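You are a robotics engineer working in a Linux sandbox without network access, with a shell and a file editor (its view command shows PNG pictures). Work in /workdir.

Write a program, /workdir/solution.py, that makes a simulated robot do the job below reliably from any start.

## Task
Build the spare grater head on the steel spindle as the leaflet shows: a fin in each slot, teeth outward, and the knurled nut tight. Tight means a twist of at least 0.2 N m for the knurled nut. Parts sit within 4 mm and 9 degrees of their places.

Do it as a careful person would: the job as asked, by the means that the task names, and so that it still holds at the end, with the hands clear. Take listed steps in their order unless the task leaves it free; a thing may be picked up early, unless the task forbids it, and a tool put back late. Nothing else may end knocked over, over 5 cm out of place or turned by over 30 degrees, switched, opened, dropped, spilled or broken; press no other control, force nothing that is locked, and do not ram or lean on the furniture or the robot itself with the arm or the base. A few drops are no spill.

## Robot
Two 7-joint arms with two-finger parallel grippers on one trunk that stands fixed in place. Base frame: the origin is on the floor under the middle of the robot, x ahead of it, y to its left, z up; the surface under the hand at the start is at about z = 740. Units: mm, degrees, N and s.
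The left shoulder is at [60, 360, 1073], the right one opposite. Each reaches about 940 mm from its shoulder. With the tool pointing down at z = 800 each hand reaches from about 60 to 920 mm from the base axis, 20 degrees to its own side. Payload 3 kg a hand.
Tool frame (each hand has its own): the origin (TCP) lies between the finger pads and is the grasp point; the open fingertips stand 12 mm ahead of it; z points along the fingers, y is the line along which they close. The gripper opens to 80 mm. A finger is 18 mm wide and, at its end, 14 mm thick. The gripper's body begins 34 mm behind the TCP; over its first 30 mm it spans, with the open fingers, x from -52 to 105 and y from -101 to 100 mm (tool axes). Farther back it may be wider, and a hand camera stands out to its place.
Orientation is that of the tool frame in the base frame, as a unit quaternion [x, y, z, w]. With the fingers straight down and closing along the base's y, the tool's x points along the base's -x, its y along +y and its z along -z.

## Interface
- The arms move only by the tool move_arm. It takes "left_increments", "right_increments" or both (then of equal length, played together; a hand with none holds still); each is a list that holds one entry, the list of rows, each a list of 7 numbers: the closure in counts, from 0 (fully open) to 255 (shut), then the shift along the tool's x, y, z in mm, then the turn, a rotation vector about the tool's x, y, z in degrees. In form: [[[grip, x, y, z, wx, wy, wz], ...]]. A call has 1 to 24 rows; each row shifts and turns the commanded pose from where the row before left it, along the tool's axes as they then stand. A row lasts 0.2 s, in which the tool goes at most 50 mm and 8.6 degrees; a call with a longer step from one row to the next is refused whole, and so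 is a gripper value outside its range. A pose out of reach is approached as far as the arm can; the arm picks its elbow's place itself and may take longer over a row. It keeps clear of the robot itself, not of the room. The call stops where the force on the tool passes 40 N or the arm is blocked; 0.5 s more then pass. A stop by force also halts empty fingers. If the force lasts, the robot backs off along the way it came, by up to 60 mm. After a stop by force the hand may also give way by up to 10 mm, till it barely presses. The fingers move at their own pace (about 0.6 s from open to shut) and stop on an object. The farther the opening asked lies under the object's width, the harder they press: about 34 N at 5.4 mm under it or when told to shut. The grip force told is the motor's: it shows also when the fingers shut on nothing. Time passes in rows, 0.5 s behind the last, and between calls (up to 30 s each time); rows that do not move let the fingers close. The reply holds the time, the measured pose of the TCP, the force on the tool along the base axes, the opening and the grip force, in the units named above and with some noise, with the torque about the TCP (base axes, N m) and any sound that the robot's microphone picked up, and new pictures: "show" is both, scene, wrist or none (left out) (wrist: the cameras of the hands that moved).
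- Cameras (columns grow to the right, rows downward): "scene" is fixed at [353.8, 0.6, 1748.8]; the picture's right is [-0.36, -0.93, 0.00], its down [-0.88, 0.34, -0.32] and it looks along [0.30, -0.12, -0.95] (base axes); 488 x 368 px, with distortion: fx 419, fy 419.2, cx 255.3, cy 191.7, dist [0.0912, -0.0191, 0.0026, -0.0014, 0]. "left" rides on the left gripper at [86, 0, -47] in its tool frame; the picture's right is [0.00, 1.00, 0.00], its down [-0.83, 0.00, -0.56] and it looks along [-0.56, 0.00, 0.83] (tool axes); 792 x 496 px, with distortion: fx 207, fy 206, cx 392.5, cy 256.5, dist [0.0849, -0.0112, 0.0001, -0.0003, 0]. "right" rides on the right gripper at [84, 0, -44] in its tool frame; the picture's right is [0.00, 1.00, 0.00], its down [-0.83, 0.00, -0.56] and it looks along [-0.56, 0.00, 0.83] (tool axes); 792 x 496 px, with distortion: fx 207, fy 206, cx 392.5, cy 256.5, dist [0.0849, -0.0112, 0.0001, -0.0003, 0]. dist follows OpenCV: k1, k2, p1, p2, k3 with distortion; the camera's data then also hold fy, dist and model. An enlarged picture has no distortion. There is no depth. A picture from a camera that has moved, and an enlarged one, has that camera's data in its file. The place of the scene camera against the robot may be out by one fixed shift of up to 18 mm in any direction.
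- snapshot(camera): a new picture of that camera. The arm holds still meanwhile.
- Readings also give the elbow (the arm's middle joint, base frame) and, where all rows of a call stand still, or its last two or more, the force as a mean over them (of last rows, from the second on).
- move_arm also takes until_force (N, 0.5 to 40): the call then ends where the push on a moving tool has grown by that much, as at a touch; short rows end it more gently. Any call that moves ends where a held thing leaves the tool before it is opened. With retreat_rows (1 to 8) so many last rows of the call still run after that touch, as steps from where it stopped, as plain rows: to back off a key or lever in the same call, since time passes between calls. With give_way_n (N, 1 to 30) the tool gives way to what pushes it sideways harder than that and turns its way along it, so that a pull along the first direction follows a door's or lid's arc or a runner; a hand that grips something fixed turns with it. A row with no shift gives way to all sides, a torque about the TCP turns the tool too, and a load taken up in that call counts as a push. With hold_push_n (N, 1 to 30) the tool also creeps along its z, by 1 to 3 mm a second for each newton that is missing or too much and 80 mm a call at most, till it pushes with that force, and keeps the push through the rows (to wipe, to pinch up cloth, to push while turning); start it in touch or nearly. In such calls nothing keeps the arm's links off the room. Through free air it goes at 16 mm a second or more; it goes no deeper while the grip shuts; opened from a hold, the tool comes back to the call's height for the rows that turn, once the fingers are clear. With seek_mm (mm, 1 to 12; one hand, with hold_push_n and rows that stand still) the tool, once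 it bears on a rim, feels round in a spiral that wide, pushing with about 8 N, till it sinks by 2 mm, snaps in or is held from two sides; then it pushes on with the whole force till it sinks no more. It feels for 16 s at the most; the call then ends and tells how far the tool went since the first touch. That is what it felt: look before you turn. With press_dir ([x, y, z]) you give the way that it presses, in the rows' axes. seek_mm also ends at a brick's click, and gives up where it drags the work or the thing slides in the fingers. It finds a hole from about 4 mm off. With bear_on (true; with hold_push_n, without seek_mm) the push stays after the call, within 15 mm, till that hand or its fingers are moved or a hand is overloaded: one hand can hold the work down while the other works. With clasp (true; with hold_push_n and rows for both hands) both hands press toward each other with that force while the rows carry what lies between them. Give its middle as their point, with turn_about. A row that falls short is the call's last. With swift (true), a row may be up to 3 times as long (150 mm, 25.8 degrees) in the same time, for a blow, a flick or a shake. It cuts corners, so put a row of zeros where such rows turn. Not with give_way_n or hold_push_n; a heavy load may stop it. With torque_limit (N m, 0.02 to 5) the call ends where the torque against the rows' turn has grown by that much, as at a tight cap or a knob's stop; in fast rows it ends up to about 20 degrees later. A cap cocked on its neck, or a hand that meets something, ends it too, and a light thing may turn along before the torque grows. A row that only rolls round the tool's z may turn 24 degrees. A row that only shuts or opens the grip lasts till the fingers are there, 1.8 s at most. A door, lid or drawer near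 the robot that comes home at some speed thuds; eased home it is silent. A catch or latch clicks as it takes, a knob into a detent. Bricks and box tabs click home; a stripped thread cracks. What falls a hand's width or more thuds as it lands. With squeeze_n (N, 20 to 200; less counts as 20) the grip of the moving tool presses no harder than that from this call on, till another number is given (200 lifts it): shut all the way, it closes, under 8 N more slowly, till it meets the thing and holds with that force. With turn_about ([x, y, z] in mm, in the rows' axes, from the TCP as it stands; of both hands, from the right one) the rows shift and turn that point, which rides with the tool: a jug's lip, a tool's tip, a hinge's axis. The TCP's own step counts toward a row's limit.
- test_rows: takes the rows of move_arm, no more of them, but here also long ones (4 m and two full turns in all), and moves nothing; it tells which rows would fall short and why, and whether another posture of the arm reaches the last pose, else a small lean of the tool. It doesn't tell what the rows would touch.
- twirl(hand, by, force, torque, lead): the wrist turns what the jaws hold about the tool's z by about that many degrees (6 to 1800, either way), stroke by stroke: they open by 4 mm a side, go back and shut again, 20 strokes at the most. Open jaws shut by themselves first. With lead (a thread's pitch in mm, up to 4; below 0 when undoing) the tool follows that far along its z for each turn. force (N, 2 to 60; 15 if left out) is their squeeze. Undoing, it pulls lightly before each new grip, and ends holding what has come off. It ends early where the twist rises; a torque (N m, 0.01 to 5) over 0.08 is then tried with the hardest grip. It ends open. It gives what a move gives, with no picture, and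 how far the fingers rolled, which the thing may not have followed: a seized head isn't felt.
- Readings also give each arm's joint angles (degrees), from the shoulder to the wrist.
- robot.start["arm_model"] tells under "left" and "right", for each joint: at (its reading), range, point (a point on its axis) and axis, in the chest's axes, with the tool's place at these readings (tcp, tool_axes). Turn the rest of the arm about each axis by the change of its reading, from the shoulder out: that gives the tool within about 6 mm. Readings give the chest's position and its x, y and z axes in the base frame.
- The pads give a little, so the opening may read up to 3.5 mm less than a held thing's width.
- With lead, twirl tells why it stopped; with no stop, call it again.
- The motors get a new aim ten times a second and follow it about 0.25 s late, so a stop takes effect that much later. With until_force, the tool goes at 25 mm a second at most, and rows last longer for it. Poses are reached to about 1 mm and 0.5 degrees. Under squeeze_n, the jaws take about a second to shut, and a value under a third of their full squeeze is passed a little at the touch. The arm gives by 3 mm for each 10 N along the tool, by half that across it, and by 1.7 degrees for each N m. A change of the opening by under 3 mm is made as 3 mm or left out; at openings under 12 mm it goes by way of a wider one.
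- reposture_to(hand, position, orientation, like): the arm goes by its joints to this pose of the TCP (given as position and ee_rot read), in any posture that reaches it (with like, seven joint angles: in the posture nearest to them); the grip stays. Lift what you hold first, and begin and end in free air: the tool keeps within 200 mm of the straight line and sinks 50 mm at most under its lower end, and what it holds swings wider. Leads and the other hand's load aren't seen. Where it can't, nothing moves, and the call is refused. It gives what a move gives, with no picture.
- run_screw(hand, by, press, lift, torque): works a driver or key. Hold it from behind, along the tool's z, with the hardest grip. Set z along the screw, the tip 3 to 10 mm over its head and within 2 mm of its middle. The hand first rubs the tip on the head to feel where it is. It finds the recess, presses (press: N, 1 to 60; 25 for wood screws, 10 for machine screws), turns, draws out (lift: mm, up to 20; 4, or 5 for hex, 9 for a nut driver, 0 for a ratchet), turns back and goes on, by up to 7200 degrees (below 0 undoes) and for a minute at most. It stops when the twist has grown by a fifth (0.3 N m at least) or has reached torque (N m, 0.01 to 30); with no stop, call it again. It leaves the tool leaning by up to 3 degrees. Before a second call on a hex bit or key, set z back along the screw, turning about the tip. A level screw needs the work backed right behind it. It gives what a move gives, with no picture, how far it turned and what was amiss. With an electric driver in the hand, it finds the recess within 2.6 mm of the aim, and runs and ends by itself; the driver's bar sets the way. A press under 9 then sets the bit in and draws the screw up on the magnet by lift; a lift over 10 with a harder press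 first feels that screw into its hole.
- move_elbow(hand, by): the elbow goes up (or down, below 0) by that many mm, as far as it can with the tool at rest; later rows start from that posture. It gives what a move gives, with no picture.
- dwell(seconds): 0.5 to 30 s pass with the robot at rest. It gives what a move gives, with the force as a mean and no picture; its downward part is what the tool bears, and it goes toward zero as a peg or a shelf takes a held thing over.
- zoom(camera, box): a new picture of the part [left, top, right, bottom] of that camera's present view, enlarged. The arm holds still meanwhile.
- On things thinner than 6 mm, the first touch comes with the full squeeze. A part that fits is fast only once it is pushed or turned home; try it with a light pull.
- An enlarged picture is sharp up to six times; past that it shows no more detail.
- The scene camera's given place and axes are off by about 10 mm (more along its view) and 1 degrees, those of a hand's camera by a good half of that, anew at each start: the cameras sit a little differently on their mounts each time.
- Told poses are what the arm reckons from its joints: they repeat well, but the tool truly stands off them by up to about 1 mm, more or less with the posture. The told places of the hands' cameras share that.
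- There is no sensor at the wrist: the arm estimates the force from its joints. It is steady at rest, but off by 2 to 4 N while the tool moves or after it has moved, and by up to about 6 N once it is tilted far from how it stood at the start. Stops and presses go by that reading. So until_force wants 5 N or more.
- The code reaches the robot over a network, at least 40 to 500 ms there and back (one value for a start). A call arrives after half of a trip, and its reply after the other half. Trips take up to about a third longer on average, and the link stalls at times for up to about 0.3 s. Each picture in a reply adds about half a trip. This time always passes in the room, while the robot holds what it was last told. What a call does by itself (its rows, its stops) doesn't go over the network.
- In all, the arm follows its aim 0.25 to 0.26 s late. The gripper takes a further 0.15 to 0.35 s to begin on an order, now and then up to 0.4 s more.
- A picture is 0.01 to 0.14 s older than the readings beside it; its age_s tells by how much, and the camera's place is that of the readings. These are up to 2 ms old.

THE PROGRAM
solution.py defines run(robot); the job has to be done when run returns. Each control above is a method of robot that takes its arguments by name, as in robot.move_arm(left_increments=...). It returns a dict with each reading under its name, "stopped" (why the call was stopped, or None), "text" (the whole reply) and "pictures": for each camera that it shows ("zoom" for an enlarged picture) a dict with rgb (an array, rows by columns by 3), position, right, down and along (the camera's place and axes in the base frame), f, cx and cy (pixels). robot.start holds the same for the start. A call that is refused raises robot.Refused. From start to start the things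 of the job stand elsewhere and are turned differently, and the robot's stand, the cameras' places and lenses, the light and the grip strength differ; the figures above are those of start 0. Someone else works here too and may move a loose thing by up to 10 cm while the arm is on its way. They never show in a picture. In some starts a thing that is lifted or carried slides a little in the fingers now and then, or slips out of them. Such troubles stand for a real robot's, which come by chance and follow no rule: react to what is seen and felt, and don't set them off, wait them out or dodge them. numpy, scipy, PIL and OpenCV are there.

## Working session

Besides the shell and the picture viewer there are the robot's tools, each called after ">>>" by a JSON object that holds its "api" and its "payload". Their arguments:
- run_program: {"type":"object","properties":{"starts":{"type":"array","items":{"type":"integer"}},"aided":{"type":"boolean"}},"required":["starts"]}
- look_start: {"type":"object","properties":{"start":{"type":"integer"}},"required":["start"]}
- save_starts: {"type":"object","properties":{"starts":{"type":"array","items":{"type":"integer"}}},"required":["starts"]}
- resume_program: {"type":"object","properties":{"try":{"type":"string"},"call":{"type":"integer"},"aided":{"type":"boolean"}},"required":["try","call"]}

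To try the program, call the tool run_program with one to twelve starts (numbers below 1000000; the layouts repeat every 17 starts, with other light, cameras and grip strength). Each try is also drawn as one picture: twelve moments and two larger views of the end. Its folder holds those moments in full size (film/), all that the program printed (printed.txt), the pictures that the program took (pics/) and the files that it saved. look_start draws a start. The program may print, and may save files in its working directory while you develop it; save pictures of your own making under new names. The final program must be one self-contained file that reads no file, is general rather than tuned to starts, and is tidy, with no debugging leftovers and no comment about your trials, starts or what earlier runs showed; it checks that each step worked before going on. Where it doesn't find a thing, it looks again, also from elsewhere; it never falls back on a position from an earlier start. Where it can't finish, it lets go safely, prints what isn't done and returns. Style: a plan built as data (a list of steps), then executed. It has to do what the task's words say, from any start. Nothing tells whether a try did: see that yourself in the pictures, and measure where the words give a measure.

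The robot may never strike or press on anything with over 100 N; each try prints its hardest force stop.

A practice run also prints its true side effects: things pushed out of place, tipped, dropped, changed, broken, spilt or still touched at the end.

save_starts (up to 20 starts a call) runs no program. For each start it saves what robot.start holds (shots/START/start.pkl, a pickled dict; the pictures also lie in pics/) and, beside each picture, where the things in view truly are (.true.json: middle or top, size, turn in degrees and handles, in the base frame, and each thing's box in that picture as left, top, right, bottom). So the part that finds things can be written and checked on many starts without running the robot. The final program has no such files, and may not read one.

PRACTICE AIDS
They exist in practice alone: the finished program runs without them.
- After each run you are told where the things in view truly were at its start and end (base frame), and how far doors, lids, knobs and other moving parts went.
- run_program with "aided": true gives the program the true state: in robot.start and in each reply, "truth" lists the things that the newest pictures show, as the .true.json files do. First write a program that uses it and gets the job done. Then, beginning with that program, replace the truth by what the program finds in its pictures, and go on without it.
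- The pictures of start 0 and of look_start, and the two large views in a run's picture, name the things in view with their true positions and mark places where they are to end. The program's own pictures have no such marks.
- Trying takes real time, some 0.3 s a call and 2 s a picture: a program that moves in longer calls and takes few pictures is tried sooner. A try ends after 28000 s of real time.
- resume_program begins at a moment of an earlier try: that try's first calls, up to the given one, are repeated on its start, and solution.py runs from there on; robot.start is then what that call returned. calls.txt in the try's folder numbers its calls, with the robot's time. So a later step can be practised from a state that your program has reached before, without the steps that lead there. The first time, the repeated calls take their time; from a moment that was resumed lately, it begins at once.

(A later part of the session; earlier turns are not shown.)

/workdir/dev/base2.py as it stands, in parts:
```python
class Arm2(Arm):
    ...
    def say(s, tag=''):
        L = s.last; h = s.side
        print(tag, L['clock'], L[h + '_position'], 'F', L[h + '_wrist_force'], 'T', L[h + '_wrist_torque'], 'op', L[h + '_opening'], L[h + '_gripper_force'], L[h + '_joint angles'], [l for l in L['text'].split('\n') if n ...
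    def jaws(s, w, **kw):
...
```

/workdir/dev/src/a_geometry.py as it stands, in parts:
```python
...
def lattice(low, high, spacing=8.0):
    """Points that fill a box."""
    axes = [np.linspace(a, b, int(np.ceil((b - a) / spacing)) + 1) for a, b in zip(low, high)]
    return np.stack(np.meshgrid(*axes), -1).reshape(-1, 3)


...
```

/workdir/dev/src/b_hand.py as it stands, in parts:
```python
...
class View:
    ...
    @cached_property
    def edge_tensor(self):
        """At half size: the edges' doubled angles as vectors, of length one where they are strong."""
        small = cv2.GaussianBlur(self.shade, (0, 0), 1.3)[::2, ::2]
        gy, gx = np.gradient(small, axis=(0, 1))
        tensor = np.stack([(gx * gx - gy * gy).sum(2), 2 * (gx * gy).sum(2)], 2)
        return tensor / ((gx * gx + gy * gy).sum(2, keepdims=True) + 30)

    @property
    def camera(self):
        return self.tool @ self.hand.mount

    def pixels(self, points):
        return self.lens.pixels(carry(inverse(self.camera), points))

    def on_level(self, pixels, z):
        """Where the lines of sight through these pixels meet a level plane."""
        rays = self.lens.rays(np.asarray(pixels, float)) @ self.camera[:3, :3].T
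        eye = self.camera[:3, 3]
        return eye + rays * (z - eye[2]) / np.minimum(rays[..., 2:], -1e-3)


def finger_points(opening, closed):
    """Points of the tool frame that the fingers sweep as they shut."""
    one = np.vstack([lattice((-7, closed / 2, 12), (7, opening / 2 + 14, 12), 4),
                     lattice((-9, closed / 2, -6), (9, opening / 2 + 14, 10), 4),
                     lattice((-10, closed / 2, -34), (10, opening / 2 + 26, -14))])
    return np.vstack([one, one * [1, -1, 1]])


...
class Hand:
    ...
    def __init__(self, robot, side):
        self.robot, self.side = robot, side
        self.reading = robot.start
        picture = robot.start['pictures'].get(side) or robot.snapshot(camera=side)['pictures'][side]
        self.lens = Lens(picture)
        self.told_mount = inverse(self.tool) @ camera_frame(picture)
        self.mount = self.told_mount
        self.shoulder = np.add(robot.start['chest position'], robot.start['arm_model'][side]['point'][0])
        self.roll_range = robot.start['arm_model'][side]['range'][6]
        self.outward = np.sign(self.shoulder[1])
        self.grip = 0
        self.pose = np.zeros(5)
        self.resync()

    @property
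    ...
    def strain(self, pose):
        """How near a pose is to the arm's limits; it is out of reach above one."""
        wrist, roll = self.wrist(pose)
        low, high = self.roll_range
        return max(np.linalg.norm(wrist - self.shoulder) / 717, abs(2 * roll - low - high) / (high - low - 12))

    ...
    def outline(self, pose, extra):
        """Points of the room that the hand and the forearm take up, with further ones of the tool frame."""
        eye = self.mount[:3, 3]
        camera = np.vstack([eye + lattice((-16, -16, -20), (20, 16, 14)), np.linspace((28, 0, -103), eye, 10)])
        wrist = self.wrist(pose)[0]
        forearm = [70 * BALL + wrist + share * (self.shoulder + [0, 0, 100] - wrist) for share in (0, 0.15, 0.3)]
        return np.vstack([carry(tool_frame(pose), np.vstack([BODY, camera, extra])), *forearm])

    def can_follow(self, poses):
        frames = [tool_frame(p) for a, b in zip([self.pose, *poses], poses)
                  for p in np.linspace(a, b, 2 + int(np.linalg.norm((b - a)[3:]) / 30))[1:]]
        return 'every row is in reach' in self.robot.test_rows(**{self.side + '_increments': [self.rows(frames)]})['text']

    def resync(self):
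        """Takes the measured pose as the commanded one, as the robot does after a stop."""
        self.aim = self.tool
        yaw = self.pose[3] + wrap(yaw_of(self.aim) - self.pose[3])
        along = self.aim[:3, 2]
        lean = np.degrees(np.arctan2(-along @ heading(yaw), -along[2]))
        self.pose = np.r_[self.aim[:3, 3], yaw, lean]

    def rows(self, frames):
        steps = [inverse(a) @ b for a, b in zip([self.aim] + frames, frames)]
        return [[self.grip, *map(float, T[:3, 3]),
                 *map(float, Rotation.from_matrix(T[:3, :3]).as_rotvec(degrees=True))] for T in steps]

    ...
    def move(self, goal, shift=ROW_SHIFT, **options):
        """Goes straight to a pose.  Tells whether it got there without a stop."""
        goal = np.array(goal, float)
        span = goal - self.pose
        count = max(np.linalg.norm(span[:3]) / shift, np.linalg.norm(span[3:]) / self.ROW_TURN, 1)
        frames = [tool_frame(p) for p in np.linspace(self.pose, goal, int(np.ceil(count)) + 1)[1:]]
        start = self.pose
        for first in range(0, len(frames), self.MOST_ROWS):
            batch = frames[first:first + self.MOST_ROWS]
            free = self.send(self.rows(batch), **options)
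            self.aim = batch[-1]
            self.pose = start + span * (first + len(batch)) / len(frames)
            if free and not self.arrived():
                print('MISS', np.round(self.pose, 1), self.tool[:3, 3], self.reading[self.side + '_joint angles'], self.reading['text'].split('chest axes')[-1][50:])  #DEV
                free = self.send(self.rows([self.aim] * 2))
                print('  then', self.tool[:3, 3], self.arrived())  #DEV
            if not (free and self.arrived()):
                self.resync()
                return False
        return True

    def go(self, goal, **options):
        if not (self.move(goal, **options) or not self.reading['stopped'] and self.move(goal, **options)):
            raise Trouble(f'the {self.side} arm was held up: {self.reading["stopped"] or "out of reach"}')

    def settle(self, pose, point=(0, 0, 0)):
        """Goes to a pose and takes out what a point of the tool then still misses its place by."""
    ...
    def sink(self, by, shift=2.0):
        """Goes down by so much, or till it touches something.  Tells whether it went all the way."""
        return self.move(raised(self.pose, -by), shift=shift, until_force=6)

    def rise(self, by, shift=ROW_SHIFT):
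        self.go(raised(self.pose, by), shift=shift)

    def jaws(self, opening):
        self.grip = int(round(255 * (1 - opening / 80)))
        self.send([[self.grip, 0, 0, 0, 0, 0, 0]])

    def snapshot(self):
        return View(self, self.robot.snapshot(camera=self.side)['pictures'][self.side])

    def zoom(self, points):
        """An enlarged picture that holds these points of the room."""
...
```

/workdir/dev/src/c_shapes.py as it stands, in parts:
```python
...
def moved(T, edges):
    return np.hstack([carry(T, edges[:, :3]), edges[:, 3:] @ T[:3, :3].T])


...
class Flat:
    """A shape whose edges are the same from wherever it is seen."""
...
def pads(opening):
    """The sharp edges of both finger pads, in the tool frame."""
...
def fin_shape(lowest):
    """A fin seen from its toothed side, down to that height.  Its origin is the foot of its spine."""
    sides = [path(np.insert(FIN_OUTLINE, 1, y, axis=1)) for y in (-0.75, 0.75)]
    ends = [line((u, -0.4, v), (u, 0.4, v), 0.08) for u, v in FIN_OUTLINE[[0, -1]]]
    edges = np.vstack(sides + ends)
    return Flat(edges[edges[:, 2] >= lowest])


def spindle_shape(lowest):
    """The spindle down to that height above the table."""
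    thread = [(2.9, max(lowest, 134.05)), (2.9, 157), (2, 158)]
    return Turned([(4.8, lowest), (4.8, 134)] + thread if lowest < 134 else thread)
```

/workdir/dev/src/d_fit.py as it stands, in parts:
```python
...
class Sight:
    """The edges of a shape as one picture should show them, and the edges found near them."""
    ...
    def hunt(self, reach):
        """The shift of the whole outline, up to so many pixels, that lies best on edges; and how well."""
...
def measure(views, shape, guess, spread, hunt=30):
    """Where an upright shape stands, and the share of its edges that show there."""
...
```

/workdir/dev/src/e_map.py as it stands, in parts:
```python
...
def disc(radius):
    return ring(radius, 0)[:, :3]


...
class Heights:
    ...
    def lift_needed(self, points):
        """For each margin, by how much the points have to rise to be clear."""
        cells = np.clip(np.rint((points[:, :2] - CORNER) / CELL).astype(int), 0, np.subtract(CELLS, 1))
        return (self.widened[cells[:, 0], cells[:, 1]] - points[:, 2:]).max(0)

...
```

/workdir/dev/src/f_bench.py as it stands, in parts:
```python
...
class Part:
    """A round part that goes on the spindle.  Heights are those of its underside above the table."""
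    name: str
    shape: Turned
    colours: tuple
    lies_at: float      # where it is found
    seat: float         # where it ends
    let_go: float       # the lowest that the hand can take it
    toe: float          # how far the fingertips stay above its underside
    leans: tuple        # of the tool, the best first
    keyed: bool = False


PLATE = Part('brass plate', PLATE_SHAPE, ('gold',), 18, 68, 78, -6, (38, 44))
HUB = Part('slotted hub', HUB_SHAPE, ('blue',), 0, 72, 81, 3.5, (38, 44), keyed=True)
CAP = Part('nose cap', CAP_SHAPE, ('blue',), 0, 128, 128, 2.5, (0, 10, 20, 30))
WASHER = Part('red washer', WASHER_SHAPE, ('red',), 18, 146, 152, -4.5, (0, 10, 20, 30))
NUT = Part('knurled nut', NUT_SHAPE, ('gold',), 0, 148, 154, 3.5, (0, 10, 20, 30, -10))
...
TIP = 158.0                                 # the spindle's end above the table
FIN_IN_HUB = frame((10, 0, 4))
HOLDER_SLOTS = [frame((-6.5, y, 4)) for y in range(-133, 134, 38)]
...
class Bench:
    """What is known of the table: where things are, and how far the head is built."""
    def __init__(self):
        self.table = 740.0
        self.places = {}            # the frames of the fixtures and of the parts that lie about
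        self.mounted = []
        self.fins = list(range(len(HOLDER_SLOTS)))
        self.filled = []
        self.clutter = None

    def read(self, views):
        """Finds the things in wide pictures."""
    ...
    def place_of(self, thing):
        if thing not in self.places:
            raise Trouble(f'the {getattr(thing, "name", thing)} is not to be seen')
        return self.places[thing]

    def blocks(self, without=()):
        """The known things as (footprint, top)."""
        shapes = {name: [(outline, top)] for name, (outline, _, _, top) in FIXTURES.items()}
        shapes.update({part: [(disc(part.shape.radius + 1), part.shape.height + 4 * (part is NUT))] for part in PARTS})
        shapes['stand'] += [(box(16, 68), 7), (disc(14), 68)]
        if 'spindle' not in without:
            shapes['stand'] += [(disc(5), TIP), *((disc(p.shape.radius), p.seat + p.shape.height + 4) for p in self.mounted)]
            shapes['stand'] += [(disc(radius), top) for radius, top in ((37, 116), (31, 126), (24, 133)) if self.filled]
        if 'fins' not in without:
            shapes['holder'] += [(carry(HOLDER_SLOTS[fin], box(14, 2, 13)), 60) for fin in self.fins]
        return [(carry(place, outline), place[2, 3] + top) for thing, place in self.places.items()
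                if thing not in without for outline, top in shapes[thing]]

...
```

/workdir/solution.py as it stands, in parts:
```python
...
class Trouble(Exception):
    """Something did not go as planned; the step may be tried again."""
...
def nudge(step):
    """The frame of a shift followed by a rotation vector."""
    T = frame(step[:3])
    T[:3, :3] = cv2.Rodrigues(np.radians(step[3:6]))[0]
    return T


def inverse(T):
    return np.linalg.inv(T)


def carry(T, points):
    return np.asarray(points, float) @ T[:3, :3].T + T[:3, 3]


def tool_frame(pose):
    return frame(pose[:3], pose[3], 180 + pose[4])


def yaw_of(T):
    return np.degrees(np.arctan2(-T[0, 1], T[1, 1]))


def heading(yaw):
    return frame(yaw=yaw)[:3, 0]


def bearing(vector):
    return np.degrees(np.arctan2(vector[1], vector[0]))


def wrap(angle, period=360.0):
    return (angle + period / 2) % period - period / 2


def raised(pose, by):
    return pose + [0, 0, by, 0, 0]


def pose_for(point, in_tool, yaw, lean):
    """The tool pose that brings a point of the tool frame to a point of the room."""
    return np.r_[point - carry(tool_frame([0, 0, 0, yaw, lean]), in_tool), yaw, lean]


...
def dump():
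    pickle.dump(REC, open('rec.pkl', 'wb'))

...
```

View /workdir/tmp/m.png

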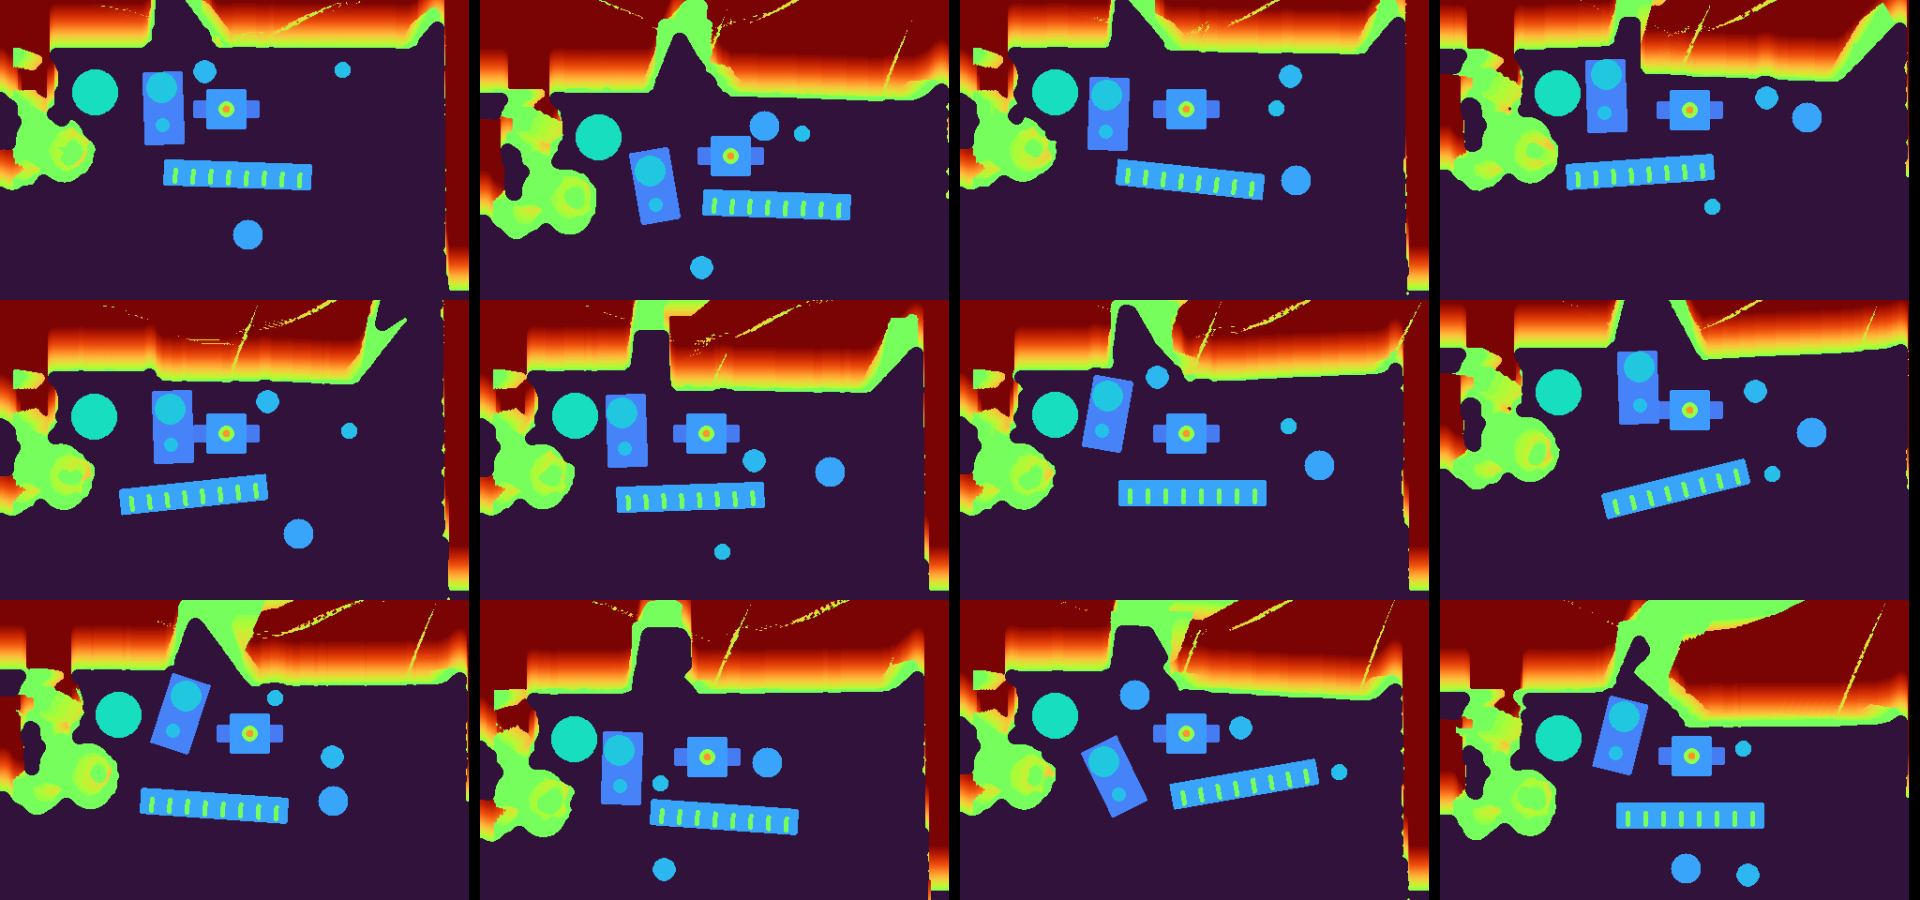

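```bash
cd /workdir; export OMP_NUM_THREADS=1
sed -i 's/~patches(self.busy \& self.seen)/~patches(self.busy)/' dev/src/e_map.py
cat > dev/src/g_cell.py <<'E'
# ---------------------------------------------------------------- moving about

@dataclass
class Hold:
    """How a thing sits in a hand: its origin in the tool frame, the lean that makes it upright,
    and its yaw less the tool's."""
    thing: object
    numbers: np.ndarray
    bulk: np.ndarray

    @classmethod
    def of(cls, thing, pose, place, bulk):
        x, _, z = carry(inverse(tool_frame(pose)), place[:3, 3])
        return cls(thing, np.array([x, 0, z, pose[4], yaw_of(place) - pose[3]]), bulk)

    @staticmethod
    def frame_for(numbers):
        return frame(numbers[:3], 0, -180 - numbers[3]) @ frame(yaw=numbers[4])

    @property
    def frame(self):
        return self.frame_for(self.numbers)

    @property
    def points(self):
        return carry(self.frame, self.bulk)

    def pose(self, origin, yaw):
        return pose_for(origin, self.numbers[:3], yaw, self.numbers[3])


@dataclass
class Way:
    """A way to do something: the hand travels to the first pose and goes straight to the others."""
    hand: Hand
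    poses: list
    fingers: np.ndarray
    rank: float = 0
    thing: object = None


class Cell:
    """Both hands and the table.  One hand works at a time; the other waits at its side."""
    WAITING = np.array([460.0, 370.0, 1100.0, 0.0, 0.0])
    TURNING_RADIUS = 540.0

    def __init__(self, robot):
        self.robot = robot
        self.hands = [Hand(robot, side) for side in ('right', 'left')]
        self.bench = Bench()

    def waiting_pose(self, hand):
        return self.WAITING * [1, hand.outward, 1, 1, 1]

    def drawn_in(self, hand, pose):
        out = pose[:2] - hand.shoulder[:2]
        return np.r_[hand.shoulder[:2] + out * min(1, self.TURNING_RADIUS / np.linalg.norm(out)), pose[2:]]

    def route(self, hand, goal):
        """Poses that lead up, over everything and down to a goal.  Large turns are made near the robot."""
        stops = [hand.pose, goal]
        if np.linalg.norm((goal - hand.pose)[3:]) > 30:
            stops[1:1] = [self.drawn_in(hand, pose) for pose in stops]
        level = self.WAITING[2] - 40
        if self.bench.clutter is not None:
            heights = self.bench.heights()
            extra = finger_points(hand.opening, hand.opening)
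            extra = np.vstack([extra, hand.hold.points]) if hand.hold else extra
            level = 10 + max(pose[2] + heights.lift_needed(hand.outline(pose, extra))[3]
                             for a, b in zip(stops, stops[1:])
                             for pose in np.linspace(a, b, 2 + int(np.linalg.norm((b - a) * [1, 1, 0, 2, 2]) / 25)))
        poses = [hand.pose, *(raised(pose, max(0, level - pose[2])) for pose in stops), goal]
        return [b for a, b in zip(poses, poses[1:]) if np.linalg.norm(b - a) > 0.01]

    def travel(self, hand, goal):
        for other in self.hands:
            if other is not hand:
                self.park(other)
        for pose in self.route(hand, goal):
            hand.go(pose)
        log('at', hand.side, goal, hand.reading[hand.side + '_joint angles'], hand.reading['clock'])  #DEV

    def park(self, hand):
        if np.linalg.norm(hand.pose - self.waiting_pose(hand)) > 10:
            for pose in self.route(hand, self.waiting_pose(hand)):
                hand.go(pose)

    def clearance(self, way, heights):
        """The room left round the hand all along a way; none if it is out of reach."""
        hand = way.hand
        if max(map(hand.strain, way.poses)) > 1:
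            return 0
        points = np.vstack([hand.outline(pose, way.fingers) for pose in way.poses])
        return heights.clearance(points) if (points[:, 1] * hand.outward).min() > 115 - self.WAITING[1] else 0

    def choose(self, ways, heights, what):
        """The best of these ways that is clear and that the arm can follow."""
        rated = [(self.clearance(way, heights), way) for way in ways]
        rated = sorted((entry for entry in rated if entry[0]), key=lambda entry: (
            -min(entry[0], 6), entry[1].rank, -entry[0], max(map(entry[1].hand.strain, entry[1].poses))))
        for _, way in rated[:15]:
            if way.hand.can_follow(self.route(way.hand, way.poses[0]) + way.poses[1:]):
                log('chose', what, way.hand.side, way.poses[-1], 'clear', _, 'of', len(rated), 'strain', max(map(way.hand.strain, way.poses)))  #DEV
                return way
            log('  rejected', way.hand.side, way.poses[-1], way.hand.verdict)  #DEV
        raise Trouble(f'there is no clear way to {what}')


E
cat > dev/src/h_job.py <<'E'
# ---------------------------------------------------------------- the steps

def spiral(pitch, rings):
    """Offsets to try, the nearest first."""
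    return [pitch * ring * heading(turn) for ring in range(rings + 1)
            for turn in np.linspace(0, 360, max(1, 6 * ring), endpoint=False)]


def around(place, radius, top, bottom=0):
    return carry(place, lattice((-radius, -radius, bottom), (radius, radius, top), 200))


class Job(Cell):
    SURVEY = {'right': ((520, -260, 1080, 0, 20), (760, -220, 1080, 120, 25)),
              'left': ((520, 120, 1080, 0, 20), (760, 120, 1080, -120, 25))}
    FIN_BULK = lattice((0, -1, 0), (26, 1, 56))
    FIN_OFFSETS = [(0, 0), (0.9, 0), (-0.9, 0), (0, 0.6), (0, -0.6), (1.8, 0), (-1.8, 0),
                   (0.9, 0.6), (-0.9, -0.6), (0.9, -0.6), (-0.9, 0.6)]

    # ------------------------------------------------------------ getting to know the place

    def find_cameras(self):
        """Finds where each camera sits on its hand, from how it sees the finger pads."""
        for hand in self.hands:
            self.park(hand)
        for hand in self.hands:
            views = []
            for opening in (24, 80):
                hand.jaws(opening)
                views.insert(0, hand.zoom(carry(hand.tool, lattice((-14, -opening / 2 - 22, -14), (14, opening / 2 + 22, 18), 200))))
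                keep('pads', views[0])  #DEV

            def scene(numbers, count=2):
                return [(view, pads(view.opening), inverse(hand.told_mount @ nudge(numbers))) for view in views[:count]]

            start = max(([0, 0, depth, 0, 0, 0] for depth in range(-33, 34, 3)),
                        key=lambda numbers: Sight(*scene(numbers)[0]).hunt(110)[1])
            numbers, _ = fit(lambda numbers: scene(numbers, 1), start, [6, 6, 4, 0.3, 0.3, 0.3], hunt=110)
            numbers, share = fit(scene, numbers, [6, 6, 4, 0.4, 0.4, 0.4], hunt=20)
            log('pads', hand.side, numbers, share)  #DEV
            if share < 0.4:
                raise Trouble(f'the {hand.side} camera does not show the finger pads')
            hand.mount, hand.pad_views = hand.told_mount @ nudge(numbers), views

    def survey(self):
        """Looks over the whole table from four places, other ones each time."""
        shift = 30 * heading(110 * self.bench.surveys) * (self.bench.surveys > 0)
        self.bench.surveys += 1
        views = []
        for hand in self.hands[::-1]:
            hand.jaws(80)
            for pose in self.SURVEY[hand.side]:
                self.travel(hand, np.add(pose, [*shift, 0, 0]))
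                views.append(hand.snapshot())
                keep('survey', views[-1])  #DEV
        self.bench.read(views)
        log('survey', {getattr(k, 'name', k): np.round([*v[:3, 3], yaw_of(v)], 1).tolist() for k, v in self.bench.places.items()})  #DEV

    def find_spindle(self):
        """Looks at the spindle's stand from several sides, which also settles the cameras' places."""
        for hand in self.hands:
            stand = self.bench.place_of('stand')
            views = []
            for turn, lean, back in ((-65, 0, 222), (0, -8, 294), (65, 0, 222), (10, 0, 130)):
                yaw = bearing(stand[:3, 3] - hand.shoulder) + turn
                pose = pose_for(stand[:3, 3] - back * heading(yaw) + [0, 0, 277], hand.mount[:3, 3], yaw, lean)
                if hand.strain(pose) < 1 and self.bench.heights().clearance(hand.outline(pose, finger_points(80, 80))):
                    self.travel(hand, pose)
                    views.append(hand.zoom(around(stand, 48, 32)))
                    keep('foot', views[-1])  #DEV

            def scene(numbers):
                mount = hand.mount @ nudge(numbers[:6])
                return ([(view, pads(view.opening), inverse(mount)) for view in hand.pad_views]
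                        + [(view, STAND_SHAPE, inverse(view.tool @ mount) @ frame(numbers[6:9] + astray, numbers[9]))
                           for view, astray in zip(views, numbers[10:].reshape(-1, 3))])

            start = np.r_[np.zeros(6), stand[:3, 3], yaw_of(stand), np.zeros(3 * len(views))]
            numbers, share = fit(scene, start, np.r_[3, 3, 3, 0.7, 0.7, 0.7, 5, 5, 3, 3, np.full(3 * len(views), 0.4)], hunt=40)
            log('stand', hand.side, numbers[:10], share, len(views))  #DEV
            if share < 0.35 or len(views) < 2:
                del self.bench.places['stand']
                raise Trouble("the spindle's stand is not where it seemed to be")
            hand.mount = hand.mount @ nudge(numbers[:6])
            self.bench.places['stand'] = frame(numbers[6:9], numbers[9])
            self.bench.table = numbers[8]

    # ------------------------------------------------------------ the round parts

    def on_spindle(self, height):
        return self.bench.places['stand'] @ frame((0, 0, height))

    @staticmethod
    def grasp_pose(part, place, yaw, lean):
        """The fingers' pose round a part, with its axis through the middle of the pads."""
        pose = pose_for(place[:3, 3], (0, 0, 5), yaw, lean)
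        return raised(pose, place[2, 3] + part.toe - carry(tool_frame(pose), finger_points(0, 0))[:, 2].min())

    def grasp_way(self, hand, part, place, yaw, lean):
        pose, width = self.grasp_pose(part, place, yaw, lean), 2 * part.shape.radius
        return Way(hand, [raised(pose, 90), raised(pose, 35), pose], finger_points(width + 14, width), part.leans.index(lean))

    def mounting_ways(self, hand, hold, yaws):
        """Two places to see the spindle's end from, then above it and down on it."""
        part = hold.thing
        for yaw in yaws:
            above, down = (hold.pose(self.on_spindle(height)[:3, 3], yaw) for height in (TIP + 4, part.let_go))
            looks = [above + [*(0.7 * above[4] * heading(yaw) + side * heading(yaw + 90) + [0, 0, 12]), 0, 0] for side in (-40, 40)]
            yield Way(hand, [*looks, above, down], finger_points(2 * part.shape.radius + 12, 2 * part.shape.radius))

    def can_mount(self, hand, part, lean):
        origin = frame()
        hold = Hold.of(part, self.grasp_pose(part, origin, 0, lean), origin, None)
        heights = self.bench.heights(['spindle', part])
        return any(self.clearance(way, heights) for way in self.mounting_ways(hand, hold, hand.yaws(self.on_spindle(0)[:3, 3], 15)))

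    def take(self, part, grips):
        """Picks a part up with one of these pairs of a hand and a lean."""
        for _ in range(3):
            place, heights = self.bench.place_of(part), self.bench.heights([part])
            way = self.choose([self.grasp_way(hand, part, place, yaw, lean) for hand, lean in grips
                               for yaw in hand.yaws(place[:3, 3], 10) if self.bench.fingers_fit(part, yaw)],
                              heights, f'the {part.name}')
            hand, room = way.hand, min(4, self.clearance(way, heights))
            hand.jaws(2 * part.shape.radius + 14)
            self.travel(hand, way.poses[0])
            self.bench.places[part] = place = self.look_closely(hand, part, place, way.poses[:2])
            way = self.grasp_way(hand, part, place, *way.poses[0][3:])
            if self.clearance(way, heights) >= room:
                break
        else:
            raise Trouble(f'there is no room round the {part.name}')
        hand.settle(raised(way.poses[-1], 26))
        if not hand.sink(26, shift=4):
            raise Trouble(f'the fingers met something on their way to the {part.name}')
        bulk = np.vstack([disc(part.shape.radius) + [0, 0, z] for z in (0, part.shape.height)])
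        self.shut_on(hand, Hold.of(part, hand.measured_pose, place, bulk), 2 * part.shape.radius - 1.5, 2)
        del self.bench.places[part]
        hand.rise(20, shift=10)
        return hand

    def look_closely(self, hand, part, place, poses):
        views = []
        for pose in poses:
            hand.go(pose)
            views.append(hand.zoom(around(place, part.shape.radius + 10, part.shape.height + 5, -5)))
            keep('find ' + part.name, views[-1], guess=place)  #DEV
        place, _ = measure(views, part.shape, place, [8, 8, 2, 0.01], hunt=90)
        if part.keyed:
            place = max((place @ frame(yaw=turn) for turn in range(0, 90, 2)), key=lambda turned: sum(
                Sight(view, part.shape, inverse(view.camera) @ turned).hunt(2)[1] for view in views))
        place, share = measure(views, part.shape, place, [2, 2, 1, 2], hunt=0)
        log('found', part.name, place[:3, 3], yaw_of(place), share)  #DEV
        if share < 0.45:
            raise Trouble(f'the {part.name} is not where it was')
        return place

    @staticmethod
    def shut_on(hand, hold, width, within):
        opening = hand.opening
        hand.jaws(0)
        log('shut', hand.opening, hand.reading[hand.side + '_gripper_force'], hold.numbers)  #DEV
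        if abs(hand.opening - width) > within:
            hand.jaws(opening)
            raise Trouble('the fingers did not shut on the part')
        hand.hold = hold

    def look_at_hold(self, hand, shape, spread):
        """Finds how the thing sits in the fingers now."""
        hold = hand.hold
        view = hand.zoom(around(hand.tool @ hold.frame @ frame(hold.bulk.mean(0)), 0, 0) + np.vstack([[0, 0, 0]]) if False else
                         np.vstack([carry(hand.tool, hold.points) + margin for margin in 5 * np.vstack([np.eye(3), -np.eye(3)])]))
        keep('hold ' + getattr(hold.thing, 'name', 'fin'), view, hold=hold.numbers)  #DEV
        numbers, share = fit(lambda n: [(view, shape, inverse(hand.mount) @ Hold.frame_for(n))], hold.numbers, spread, hunt=40)
        log('hold', numbers - hold.numbers, share, hand.opening)  #DEV
        return numbers, share

    def thread(self, hand):
        """Takes the held part down the spindle."""
        hold, part = hand.hold, hand.hold.thing
        stand = self.on_spindle(0)
        yaws = hand.yaws(stand[:3, 3], 90, yaw_of(stand) - hold.numbers[4]) if part.keyed else hand.yaws(stand[:3, 3], 15)
        way = self.choose(self.mounting_ways(hand, hold, yaws), self.bench.heights(['spindle']), 'the spindle')
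        self.travel(hand, way.poses[0])
        lowest = max([TIP - 50] + [p.seat + p.shape.height for p in self.bench.mounted] + [132] * bool(self.bench.filled))
        views = []
        for pose in way.poses[:2]:
            hand.go(pose)
            views.append(hand.zoom(around(stand, 14, TIP + 6, TIP - 35)))
            keep('tip ' + part.name, views[-1], guess=stand)  #DEV
        axis, share = measure(views, spindle_shape(lowest + 1), stand, [1, 1, 1, 0.01])
        log('tip', axis[:3, 3] - stand[:3, 3], share)  #DEV
        hand.go(way.poses[2])
        hold.numbers, share = self.look_at_hold(hand, part.shape, [2, 0.1, 1.5, 4, 3])
        if share < 0.3:
            raise Trouble(f'the {part.name} does not sit right in the fingers')
        yaw = way.poses[2][3]
        yaw += wrap(yaw_of(stand) - yaw - hold.numbers[4], 90) * part.keyed
        height = TIP + 3
        for offset in spiral(0.7, 2):
            hand.settle(hold.pose(carry(axis, (0, 0, height)) + offset, yaw), hold.numbers[:3])
            hand.sink(height - part.let_go + 1.5)
            height = (hand.tool @ hold.frame)[2, 3] - axis[2, 3]
            log('down', offset, height, hand.reading['stopped'], hand.reading[hand.side + '_wrist_force'])  #DEV
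            if height < part.let_go + 1.5:
                return
            keep('stuck ' + part.name, hand.zoom(around(hand.tool @ hold.frame, part.shape.radius + 5, 25, -10)))  #DEV
            height += 2
            hand.rise(2)
        hand.rise(TIP + 10 - height)
        raise Trouble(f'the {part.name} does not go down the spindle')

    def check_seated(self, hand, part):
        """Lets go of a part, draws back and sees whether it lies on its seat."""
        seat = self.on_spindle(part.seat)
        turn = yaw_of(hand.tool @ hand.hold.frame) - yaw_of(seat)
        hand.release(2 * part.shape.radius + 10)
        hand.rise(20, shift=10)
        hand.go(raised(hand.pose, max(10, seat[2, 3] + 70 - hand.pose[2])))
        view = hand.zoom(around(seat, part.shape.radius + 5, part.shape.height + 12))
        keep('seat ' + part.name, view, guess=seat)  #DEV
        place, share = measure([view], part.shape, seat @ frame(yaw=turn), [0.7, 0.7, 4, 4], hunt=60)
        log('seat', part.name, place[:3, 3] - seat[:3, 3], yaw_of(place), share)  #DEV
        self.bench.mounted.append(part)
        return place

    def mount(self, part):
        hand = self.busy_hand() or self.take(part, [(hand, lean) for hand in self.hands for lean in part.leans
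                                                    if self.can_mount(hand, part, lean)])
        self.thread(hand)
        place = self.check_seated(hand, part)
        if part is HUB:
            self.bench.hub = place @ frame(yaw=-90 * round(yaw_of(place) / 90))

    def screw_on(self, part):
        hand = self.busy_hand() or self.take(part, [(hand, 0) for hand in self.hands if self.can_mount(hand, part, 0)])
        self.thread(hand)
        for _ in range(6):
            hand.reading = self.robot.twirl(hand=hand.side, by=1800, lead=1.0, torque=0.3, force=15)
            log('twirl', hand.tool[:3, 3], hand.opening, hand.reading['text'].split('chest axes')[-1][50:])  #DEV
            if 'rose to the torque' in hand.reading['text']:
                break
        hand.resync()
        self.check_seated(hand, part)

    def busy_hand(self):
        return next((hand for hand in self.hands if hand.hold), None)

    # ------------------------------------------------------------ the fins

    @staticmethod
    def fin_ways(hand, place, lean, lifts, opening, **more):
        """The hand on a fin's toothed side, with the fingers on its outer top."""
        point = carry(place, (21.5, 0, 41 + lean / 2))
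        for yaw in hand.yaws(point, 360, yaw_of(place) - 180):
            yield Way(hand, [np.r_[point + [0, 0, lift], yaw, lean] for lift in lifts], finger_points(opening, 0), **more)

    def slot(self, angle):
        return self.bench.hub @ frame(yaw=angle) @ FIN_IN_HUB

    def take_fin(self, angle):
        ways = [way for hand in self.hands for lean in (0, 3, 6, 9)
                for way in self.fin_ways(hand, self.slot(angle), lean, (50, 0), 8, rank=lean + (hand.side == 'left'))]
        way = self.choose(ways, self.bench.heights(['spindle']), 'the slot')
        hand, lean = way.hand, way.poses[0][4]
        holder = self.bench.place_of('holder')
        places = {fin: holder @ HOLDER_SLOTS[fin] for fin in self.bench.fins}
        way = self.choose([way for fin, place in places.items()
                           for way in self.fin_ways(hand, place, lean, (75, 25, 0), 14, thing=fin, rank=-hand.outward * place[1, 3])],
                          self.bench.heights(['fins']), 'a fin')
        fin = way.thing
        hand.jaws(14)
        self.travel(hand, way.poses[0])
        views = []
        for pose in way.poses[:2]:
            hand.go(pose)
            views.append(hand.zoom(carry(places[fin], lattice((-12, -35, -4), (36, 35, 58), 200))))
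            keep('find fin', views[-1], guess=holder, fin=fin)  #DEV
        both = Flat(HOLDER_EDGES, moved(HOLDER_SLOTS[fin], fin_shape(11).marks))
        holder, share = measure(views, both, holder, [4, 4, 0.7, 1.5], hunt=50)
        place, fin_share = measure(views, fin_shape(11), holder @ HOLDER_SLOTS[fin], [0.4, 0.4, 0.2, 0.3], hunt=0)
        log('fin', fin, holder[:3, 3], yaw_of(holder), share, (inverse(holder @ HOLDER_SLOTS[fin]) @ place)[:3, 3], fin_share)  #DEV
        if share < 0.35:
            raise Trouble('the fin holder is not where it was')
        self.bench.places['holder'] = holder
        pose = next(self.fin_ways(hand, place, lean, (23,), 14)).poses[0]
        hand.settle(pose)
        if not hand.sink(23, shift=4):
            raise Trouble('the fingers met something on their way to a fin')
        self.shut_on(hand, Hold.of('fin', hand.measured_pose, place, self.FIN_BULK), 1.5, 0.9)
        self.bench.fins.remove(fin)
        hand.rise(14, shift=5)
        return hand

    def insert_fin(self, angle):
        hand = self.busy_hand() or self.take_fin(angle)
        hold = hand.hold

        def pose(lift, offset=(0, 0)):
            slot = self.slot(angle)
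            yaw = min(hand.yaws(slot[:3, 3], 360, yaw_of(slot) - hold.numbers[4]), default=hand.pose[3])
            return hold.pose(carry(slot, (*offset, lift)), yaw)

        self.travel(hand, pose(50))
        views = []
        for lift in (50, 15):
            hand.go(pose(lift))
            views.append(hand.zoom(around(self.bench.hub, 29, 15)))
            keep('hub for fin', views[-1], guess=self.bench.hub, angle=angle, hold=hold.numbers)  #DEV
        hub, share = measure(views, HUB_SHAPE, self.bench.hub, [1, 1, 0.7, 2], hunt=20)
        log('hub', angle, (inverse(self.bench.hub @ frame(yaw=angle)) @ hub)[:3, 3], hub[:3, 3], yaw_of(hub), share)  #DEV
        self.bench.hub = hub
        self.look_at_hold(hand, fin_shape(0), [1, 0.2, 1, 1, 0.3])
        for offset in self.FIN_OFFSETS:
            hand.settle(pose(12, offset), hold.numbers[:3])
            hand.sink(13, shift=1)
            depth = (hand.tool @ hold.frame)[2, 3] - self.slot(angle)[2, 3]
            log('down', offset, (inverse(self.slot(angle)) @ hand.tool @ hold.frame)[:3, 3], hand.reading['stopped'], hand.reading[hand.side + '_wrist_force'])  #DEV
            if depth < 1.5:
                break
            keep('stuck fin', hand.zoom(around(self.bench.hub, 29, 15)))  #DEV
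            hand.rise(12 - depth)
        else:
            raise Trouble('the fin does not go into its slot')
        hand.release(8)
        hand.rise(25, shift=10)
        self.bench.filled.append(angle)
        view = hand.zoom(carry(self.slot(angle), lattice((-12, -20, 0), (30, 20, 60), 200)))
        keep('seat fin', view, guess=self.slot(angle))  #DEV
        place, share = measure([view], fin_shape(11), self.slot(angle), [0.5, 0.5, 2, 2], hunt=20)
        log('seat fin', (inverse(self.slot(angle)) @ place)[:3, 3], share)  #DEV

    # ------------------------------------------------------------ ending

    def withdraw(self):
        for hand in self.hands:
            self.park(hand)

    def recover(self):
        for hand in self.hands:
            hand.resync()
            if hand.hold and hand.opening < 0.6:
                hand.hold = None
        if not self.busy_hand():
            self.survey()


# ---------------------------------------------------------------- the plan

PLAN = [('find the cameras', Job.find_cameras),
        ('look over the table', Job.survey),
        ('find the spindle', Job.find_spindle),
        ('put on the brass plate', Job.mount, PLATE),
        ('put on the slotted hub', Job.mount, HUB),
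        *((f'put a fin in the slot at {angle} degrees', Job.insert_fin, angle) for angle in (0, 90, 180, 270, 45, 135, 225, 315)),
        ('put on the nose cap', Job.mount, CAP),
        ('put on the red washer', Job.mount, WASHER),
        ('screw the knurled nut tight', Job.screw_on, NUT),
        ('take the hands away', Job.withdraw)]
TRIES = 3


def run(robot):
    job = Job(robot)
    for index, (name, action, *arguments) in enumerate(PLAN):
        log('==', name)  #DEV
        for attempt in range(TRIES):
            try:
                if attempt:
                    job.recover()
                action(job, *arguments)
                break
            except (Trouble, robot.Refused) as trouble:
                print(f'Could not {name}: {trouble}.')
                log(f'TROUBLE {name}: {trouble}.')  #DEV
        else:
            print('Not done:', '; '.join(step[0] for step in PLAN[index:]))
            return
    print('The grater head is built.')
E
python3 - <<'E'
p='dev/src/h_job.py'; s=open(p).read()
a=s.index("        view = hand.zoom(around(hand.tool @ hold.frame @ frame(hold.bulk"); b=s.index("        keep('hold '")
s=s[:a]+"        view = hand.zoom((carry(hand.tool, hold.points)[:, None] + around(frame(), 4, 4, -4)).reshape(-1, 3))\n"+s[b:]
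open(p,'w').write(s)
p='dev/src/f_bench.py'; s=open(p).read()
s=s.replace("        self.clutter = None\n","        self.hub = None             # its frame once it is on the spindle\n        self.clutter = None\n        self.surveys = 0\n")
s=s.replace('''    def blocks(self''','''    def fingers_fit(self, part, yaw):
        """The washer lies on a bar along its rest; the fingers have to straddle that."""
        return part is not WASHER or abs(wrap(yaw - yaw_of(self.place_of('rest')), 180)) < 20

    def blocks(self''')
open(p,'w').write(s)
p='dev/src/b_hand.py'; s=open(p).read()
s=s.replace("        self.grip = 0\n","        self.grip = 0\n        self.hold = None\n        self.pad_views = []\n")
a=s.index("    def resync(self):"); b=s.index("    def rows(self")
s=s[:a]+'''    @property
    def measured_pose(self):
        tool = self.tool
        yaw = self.pose[3] + wrap(yaw_of(tool) - self.pose[3])
        return np.r_[tool[:3, 3], yaw, np.degrees(np.arctan2(-tool[:3, 2] @ heading(yaw), -tool[2, 2]))]

    def resync(self):
        """Takes the measured pose as the commanded one, as the robot does after a stop."""
        self.aim, self.pose = self.tool, self.measured_pose

'''+s[b:]
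s=s.replace('''    def snapshot(self):''','''    def release(self, opening):
        self.jaws(opening)
        self.hold = None

    def snapshot(self):''')
s=s.replace("        return 'every row is in reach' in self.robot.test_rows(**{self.side + '_increments': [self.rows(frames)]})['text']",
"        self.verdict = self.robot.test_rows(**{self.side + '_increments': [self.rows(frames)]})['text']\n        return 'every row is in reach' in self.verdict")
s=s.replace("print('MISS'","log('MISS'").replace("print('  then'","log('  then'")
open(p,'w').write(s)
E
cat > dev/rec.py <<'E'


# ---- dev only: records every view and a log
import pickle, traceback, time
np.set_printoptions(precision=2, suppress=True, linewidth=250)
REC, LOG = [], []
def log(*a):
    LOG.append(' '.join('%.2f' % x if isinstance(x, float) else str(x).replace('\n', ' / ') for x in a))
def keep(tag, v, **kw):
    ok, buf = cv2.imencode('.png', v.rgb)
    L = v.lens
    REC.append(dict(tag=tag, side=v.hand.side, png=buf, tool=v.tool, opening=v.opening, told_mount=v.hand.told_mount, mount=v.hand.mount,
                    f=L.focal, c=L.centre, dist=L.distortion, line=len(LOG), **kw))
    return v
_run = run
def run(robot):
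    try: _run(robot)
    except Exception: log('CRASH', traceback.format_exc()); print(traceback.format_exc()[-600:])
    finally:
        log('cpu', time.process_time())
        pickle.dump(REC, open('rec.pkl', 'wb')); open('log.txt', 'w').write('\n'.join(LOG) + '\n')
E
cat > dev/build.sh <<'E'
#!/bin/bash
cd /workdir
if [ "$1" = final ]; then cat dev/src/*.py | grep -v '#DEV$' > solution.py; else cat dev/src/*.py dev/rec.py > solution.py; fi
python3 -m py_compile solution.py && wc -l solution.py
E
chmod +x dev/build.sh; dev/build.sh; df -h /workdir | tail -1; du -sh runs
```

```text
1239 solution.py
/dev/vda        252G  2.3G   79G   3% /
848M	runs
```

>>> {"api": "run_program", "payload": {"starts": [1], "aided": true}}

```text
start 1: the program ran to its end; ended at 241 s after 139 calls; force stops 0; side effects: none; picture: runs/014_start1/film.png
truly, at the start (base frame, mm): brass back plate middle [606.0, 74.0, 760.0], turned 10.0 degrees; slotted hub middle [699.0, -168.0, 747.0], turned 116.0 degrees; toothed fin middle [528.0, -59.0, 772.0], turned 178.0 degrees; toothed fin middle [527.0, -97.0, 772.0], turned 178.0 degrees; toothed fin middle [526.0, -135.0, 772.0], turned 178.0 degrees; toothed fin middle [525.0, -173.0, 772.0], turned 178.0 degrees; toothed fin middle [524.0, -211.0, 772.0], turned 178.0 degrees; toothed fin middle [523.0, -249.0, 772.0], turned 178.0 degrees; toothed fin middle [522.0, -287.0, 772.0], turned 178.0 degrees; toothed fin middle [521.0, -325.0, 772.0], turned 178.0 degrees; nose cap middle [398.0, -33.0, 749.0], turned -46.0 degrees; fibre washer middle [532.0, 61.0, 759.0], turned 10.0 degrees; knurled nut middle [683.0, -246.0, 750.0], turned -114.0 degrees; perforated sleeve middle [545.0, 235.0, 769.0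], turned 0.0 degrees; washer rest middle [571.0, 68.0, 749.0], turned -80.0 degrees; steel spindle middle [635.0, -95.0, 825.0], turned -90.0 degrees
truly, at the end (base frame, mm): brass back plate middle [635.0, -95.0, 810.0], turned -12.0 degrees; slotted hub middle [699.0, -168.0, 747.0], turned 116.0 degrees; toothed fin middle [528.0, -59.0, 772.0], turned 178.0 degrees; toothed fin middle [527.0, -97.0, 772.0], turned 178.0 degrees; toothed fin middle [526.0, -135.0, 772.0], turned 178.0 degrees; toothed fin middle [525.0, -173.0, 772.0], turned 178.0 degrees; toothed fin middle [524.0, -211.0, 772.0], turned 178.0 degrees; toothed fin middle [523.0, -249.0, 772.0], turned 178.0 degrees; toothed fin middle [522.0, -287.0, 772.0], turned 178.0 degrees; toothed fin middle [521.0, -325.0, 772.0], turned 178.0 degrees; nose cap middle [398.0, -33.0, 749.0], turned -46.0 degrees; fibre washer middle [532.0, 61.0, 759.0], turned 10.0 degrees; knurled nut middle [683.0, -246.0, 750.0], turned -114.0 degrees; head leaflet middle [867.0, -294.0, 873.0], turned -92.0 degrees; steel spindle middle [635.0, -95.0, 825.0], turned -90.0 degrees; steel cup middle [505.0, 345.0, 757.0], turned 0.0 degrees
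Could not put on the slotted hub: there is no clear way to the slotted hub.
Could not put on the slotted hub: there is no clear way to the slotted hub.
Could not put on the slotted hub: there is no clear way to the slotted hub.
Not done: put on the slotted hub; put a fin in the slot at 0 degrees; put a fin in the slot at 90 degrees; put a fin in the slot at 180 degrees; put a fin in the slot at 270 degrees; put a fin in the slot at 45 degrees; put a fin in the slot at 135 degrees; put a fin in the slot at 225 degrees; put a fin in the slot at 315 degrees; put on the nose cap; put on the red washer; screw the knurled nut tight; take the hands away
```

```bash
cd /workdir; cut -c1-260 runs/014_start1/log.txt | head -60; wc -l dev/src/*
```

```text
== find the cameras
pads right [ 0.02  2.51 -5.66 -0.16  0.17  0.04] 1.00
pads left [-6.31  2.88  0.25  0.22 -0.13  0.34] 1.00
== look over the table
at left [ 520.  120. 1080.    0.   20.] [21.1, 5.6, 3.3, 107.6, 7.9, 85.2, 22.6] 17.00
at left [ 760.  120. 1080. -120.   25.] [22.7, 35.3, 3.2, 68.8, -27.5, 75.5, -87.8] 23.90
at right [ 520. -260. 1080.    0.   20.] [0.1, -1.5, 10.4, 116.4, 3.9, 84.8, 9.7] 34.20
at right [ 760. -220. 1080.  120.   25.] [7.0, 27.2, 12.7, 82.8, -32.6, 68.5, -89.9] 40.90
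survey {'stand': [634.0, -96.0, 740.0, -0.0], 'holder': [532.0, -194.0, 740.0, 178.0], 'rest': [572.0, 66.0, 740.0, 10.0], 'drain disc': [676.0, 186.0, 740.0, -0.0], 'brass plate': [604.0, 76.0, 758.0, -0.0], 'slotted hub': [700.0, -170.0, 740.0, -0.0], 'nose 
== find the spindle
at right [531.31  -8.38 963.9  -40.32   0.  ] [18.1, 14.7, 19.4, 117.0, -6.6, 49.2, 81.7] 58.70
at right [ 451.71 -179.37  976.53   24.68   -8.  ] [16.1, -15.2, 9.2, 153.1, 4.6, 33.7, -3.2] 63.70
at right [ 632.88 -230.98  963.9    89.68    0.  ] [13.3, 14.0, -0.6, 116.9, 0.0, 49.3, -77.1] 68.70
at right [ 598.44 -120.16  963.9    34.68    0.  ] [22.0, 14.2, 2.1, 116.6, -0.6, 49.2, -10.4] 74.60
stand right [  0.17  -0.01   0.01  -0.01  -0.09   0.04 635.05 -95.95 739.7   -0.16] 0.85 4
at left [ 673.18   38.38  967.6  -103.42    0.  ] [24.1, 31.2, 4.3, 89.7, -2.6, 59.4, -74.2] 84.70
at left [477.74  36.37 979.56 -38.42  -8.  ] [28.4, 0.4, 9.3, 134.9, 0.0, 36.9, -0.7] 89.40
at left [ 507.64 -153.09  967.6    26.58    0.  ] [41.6, 29.0, 8.6, 93.5, -4.8, 58.0, 78.2] 94.00
at left [596.08 -68.14 967.6  -28.42   0.  ] [32.0, 30.2, 8.0, 91.5, -4.6, 58.8, 13.0] 100.70
stand left [  0.12   0.45  -0.2    0.28  -0.08  -0.02 636.39 -94.91 740.57   0.07] 0.80 4
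== put on the brass plate
chose the brass plate left [601.64  77.98 765.77 140.    38.  ] clear 16 of 80 strain 0.65
at left [601.64  77.98 855.77 140.    38.  ] [23.6, 28.5, 10.1, 114.8, 122.6, 1.2, 48.5] 113.20
found brass plate [607.25  74.53 759.86] -0.00 1.00
shut 56.60 20.10 [  -1.47    0.      8.04   37.98 -139.85]
chose the spindle left [634.49 -91.63 825.82 120.    37.98] clear 10 of 6 strain 0.78
at left [655.84 -48.61 921.82 120.    37.98] [32.1, 31.5, 5.0, 105.6, 57.5, 14.2, 102.7] 129.60
tip [-0.03 -0.01  1.17] 0.66
hold [-1.59 -0.06 -0.55 -0.36 -0.02] 0.99 56.60
down [ 0.  0. -0.] 86.85 stopped in row 16 (left hand): the force on the tool changed by as much as was asked; the commanded pose now lies on the row's line, as far along as the tool got [1.3, -0.4, -2.3]
down [ 0.7  0.  -0. ] 87.05 stopped in row 5 (left hand): the force on the tool changed by as much as was asked; the commanded pose now lies on the row's line, as far along as the tool got [0.8, -0.8, -1.9]
down [ 0.35  0.61 -0.  ] 77.76 stopped in row 7 (left hand): the force on the tool changed by as much as was asked; the commanded pose now lies on the row's line, as far along as the tool got [1.4, -0.7, -3.4]
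seat brass plate [-0.25  0.45  1.35] -20.09 0.88
== put on the slotted hub
TROUBLE put on the slotted hub: there is no clear way to the slotted hub.
at left [ 509.74  148.19 1080.      0.     20.  ] [2.2, 2.3, 20.4, 112.2, 6.9, 84.1, 21.2] 178.40
at left [ 749.74  148.19 1080.   -120.     25.  ] [8.5, 31.6, 20.0, 76.3, -36.4, 75.0, -83.8] 184.60
at right [ 509.74 -231.81 1080.      0.     20.  ] [13.8, -2.1, 0.4, 117.2, 4.4, 84.4, 12.7] 194.90
at right [ 749.74 -191.81 1080.    120.     25.  ] [16.4, 26.7, 4.0, 82.9, -28.4, 68.6, -90.0] 201.00
survey {'stand': [636.4, -94.9, 740.6, 0.1], 'holder': [530.0, -194.0, 740.6, 178.0], 'rest': [572.0, 66.0, 740.6, 10.0], 'drain disc': [676.0, 186.0, 740.6, -0.0], 'slotted hub': [700.0, -170.0, 740.6, -0.0], 'nose cap': [398.0, -34.0, 740.6, -0.0], 'red wash
TROUBLE put on the slotted hub: there is no clear way to the slotted hub.
at left [ 497.02  100.72 1080.      0.     20.  ] [-3.3, 4.0, 31.3, 110.8, 7.0, 83.3, 26.6] 218.80
at left [ 737.02  100.72 1080.   -120.     25.  ] [5.2, 35.7, 31.9, 72.7, -43.7, 80.6, -78.3] 225.20
at right [ 497.02 -279.28 1080.      0.     20.  ] [5.6, -6.1, 3.4, 121.8, 3.1, 83.9, 7.7] 234.50
at right [ 737.02 -239.28 1080.    120.     25.  ] [10.7, 21.3, 6.0, 91.4, -29.6, 64.4, -91.9] 240.60
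survey {'stand': [636.4, -94.9, 740.6, 0.1], 'holder': [530.0, -194.0, 740.6, 178.0], 'rest': [572.0, 66.0, 740.6, 10.0], 'drain disc': [674.0, 184.0, 740.6, -0.0], 'slotted hub': [700.0, -170.0, 740.6, -0.0], 'nose cap': [400.0, -36.0, 740.6, -0.0], 'red wash
TROUBLE put on the slotted hub: there is no clear way to the slotted hub.
cpu 25.18
   86 dev/src/a_geometry.py
  227 dev/src/b_hand.py
  100 dev/src/c_shapes.py
   99 dev/src/d_fit.py
  127 dev/src/e_map.py
   93 dev/src/f_bench.py
  108 dev/src/g_cell.py
  378 dev/src/h_job.py
 1218 total
```

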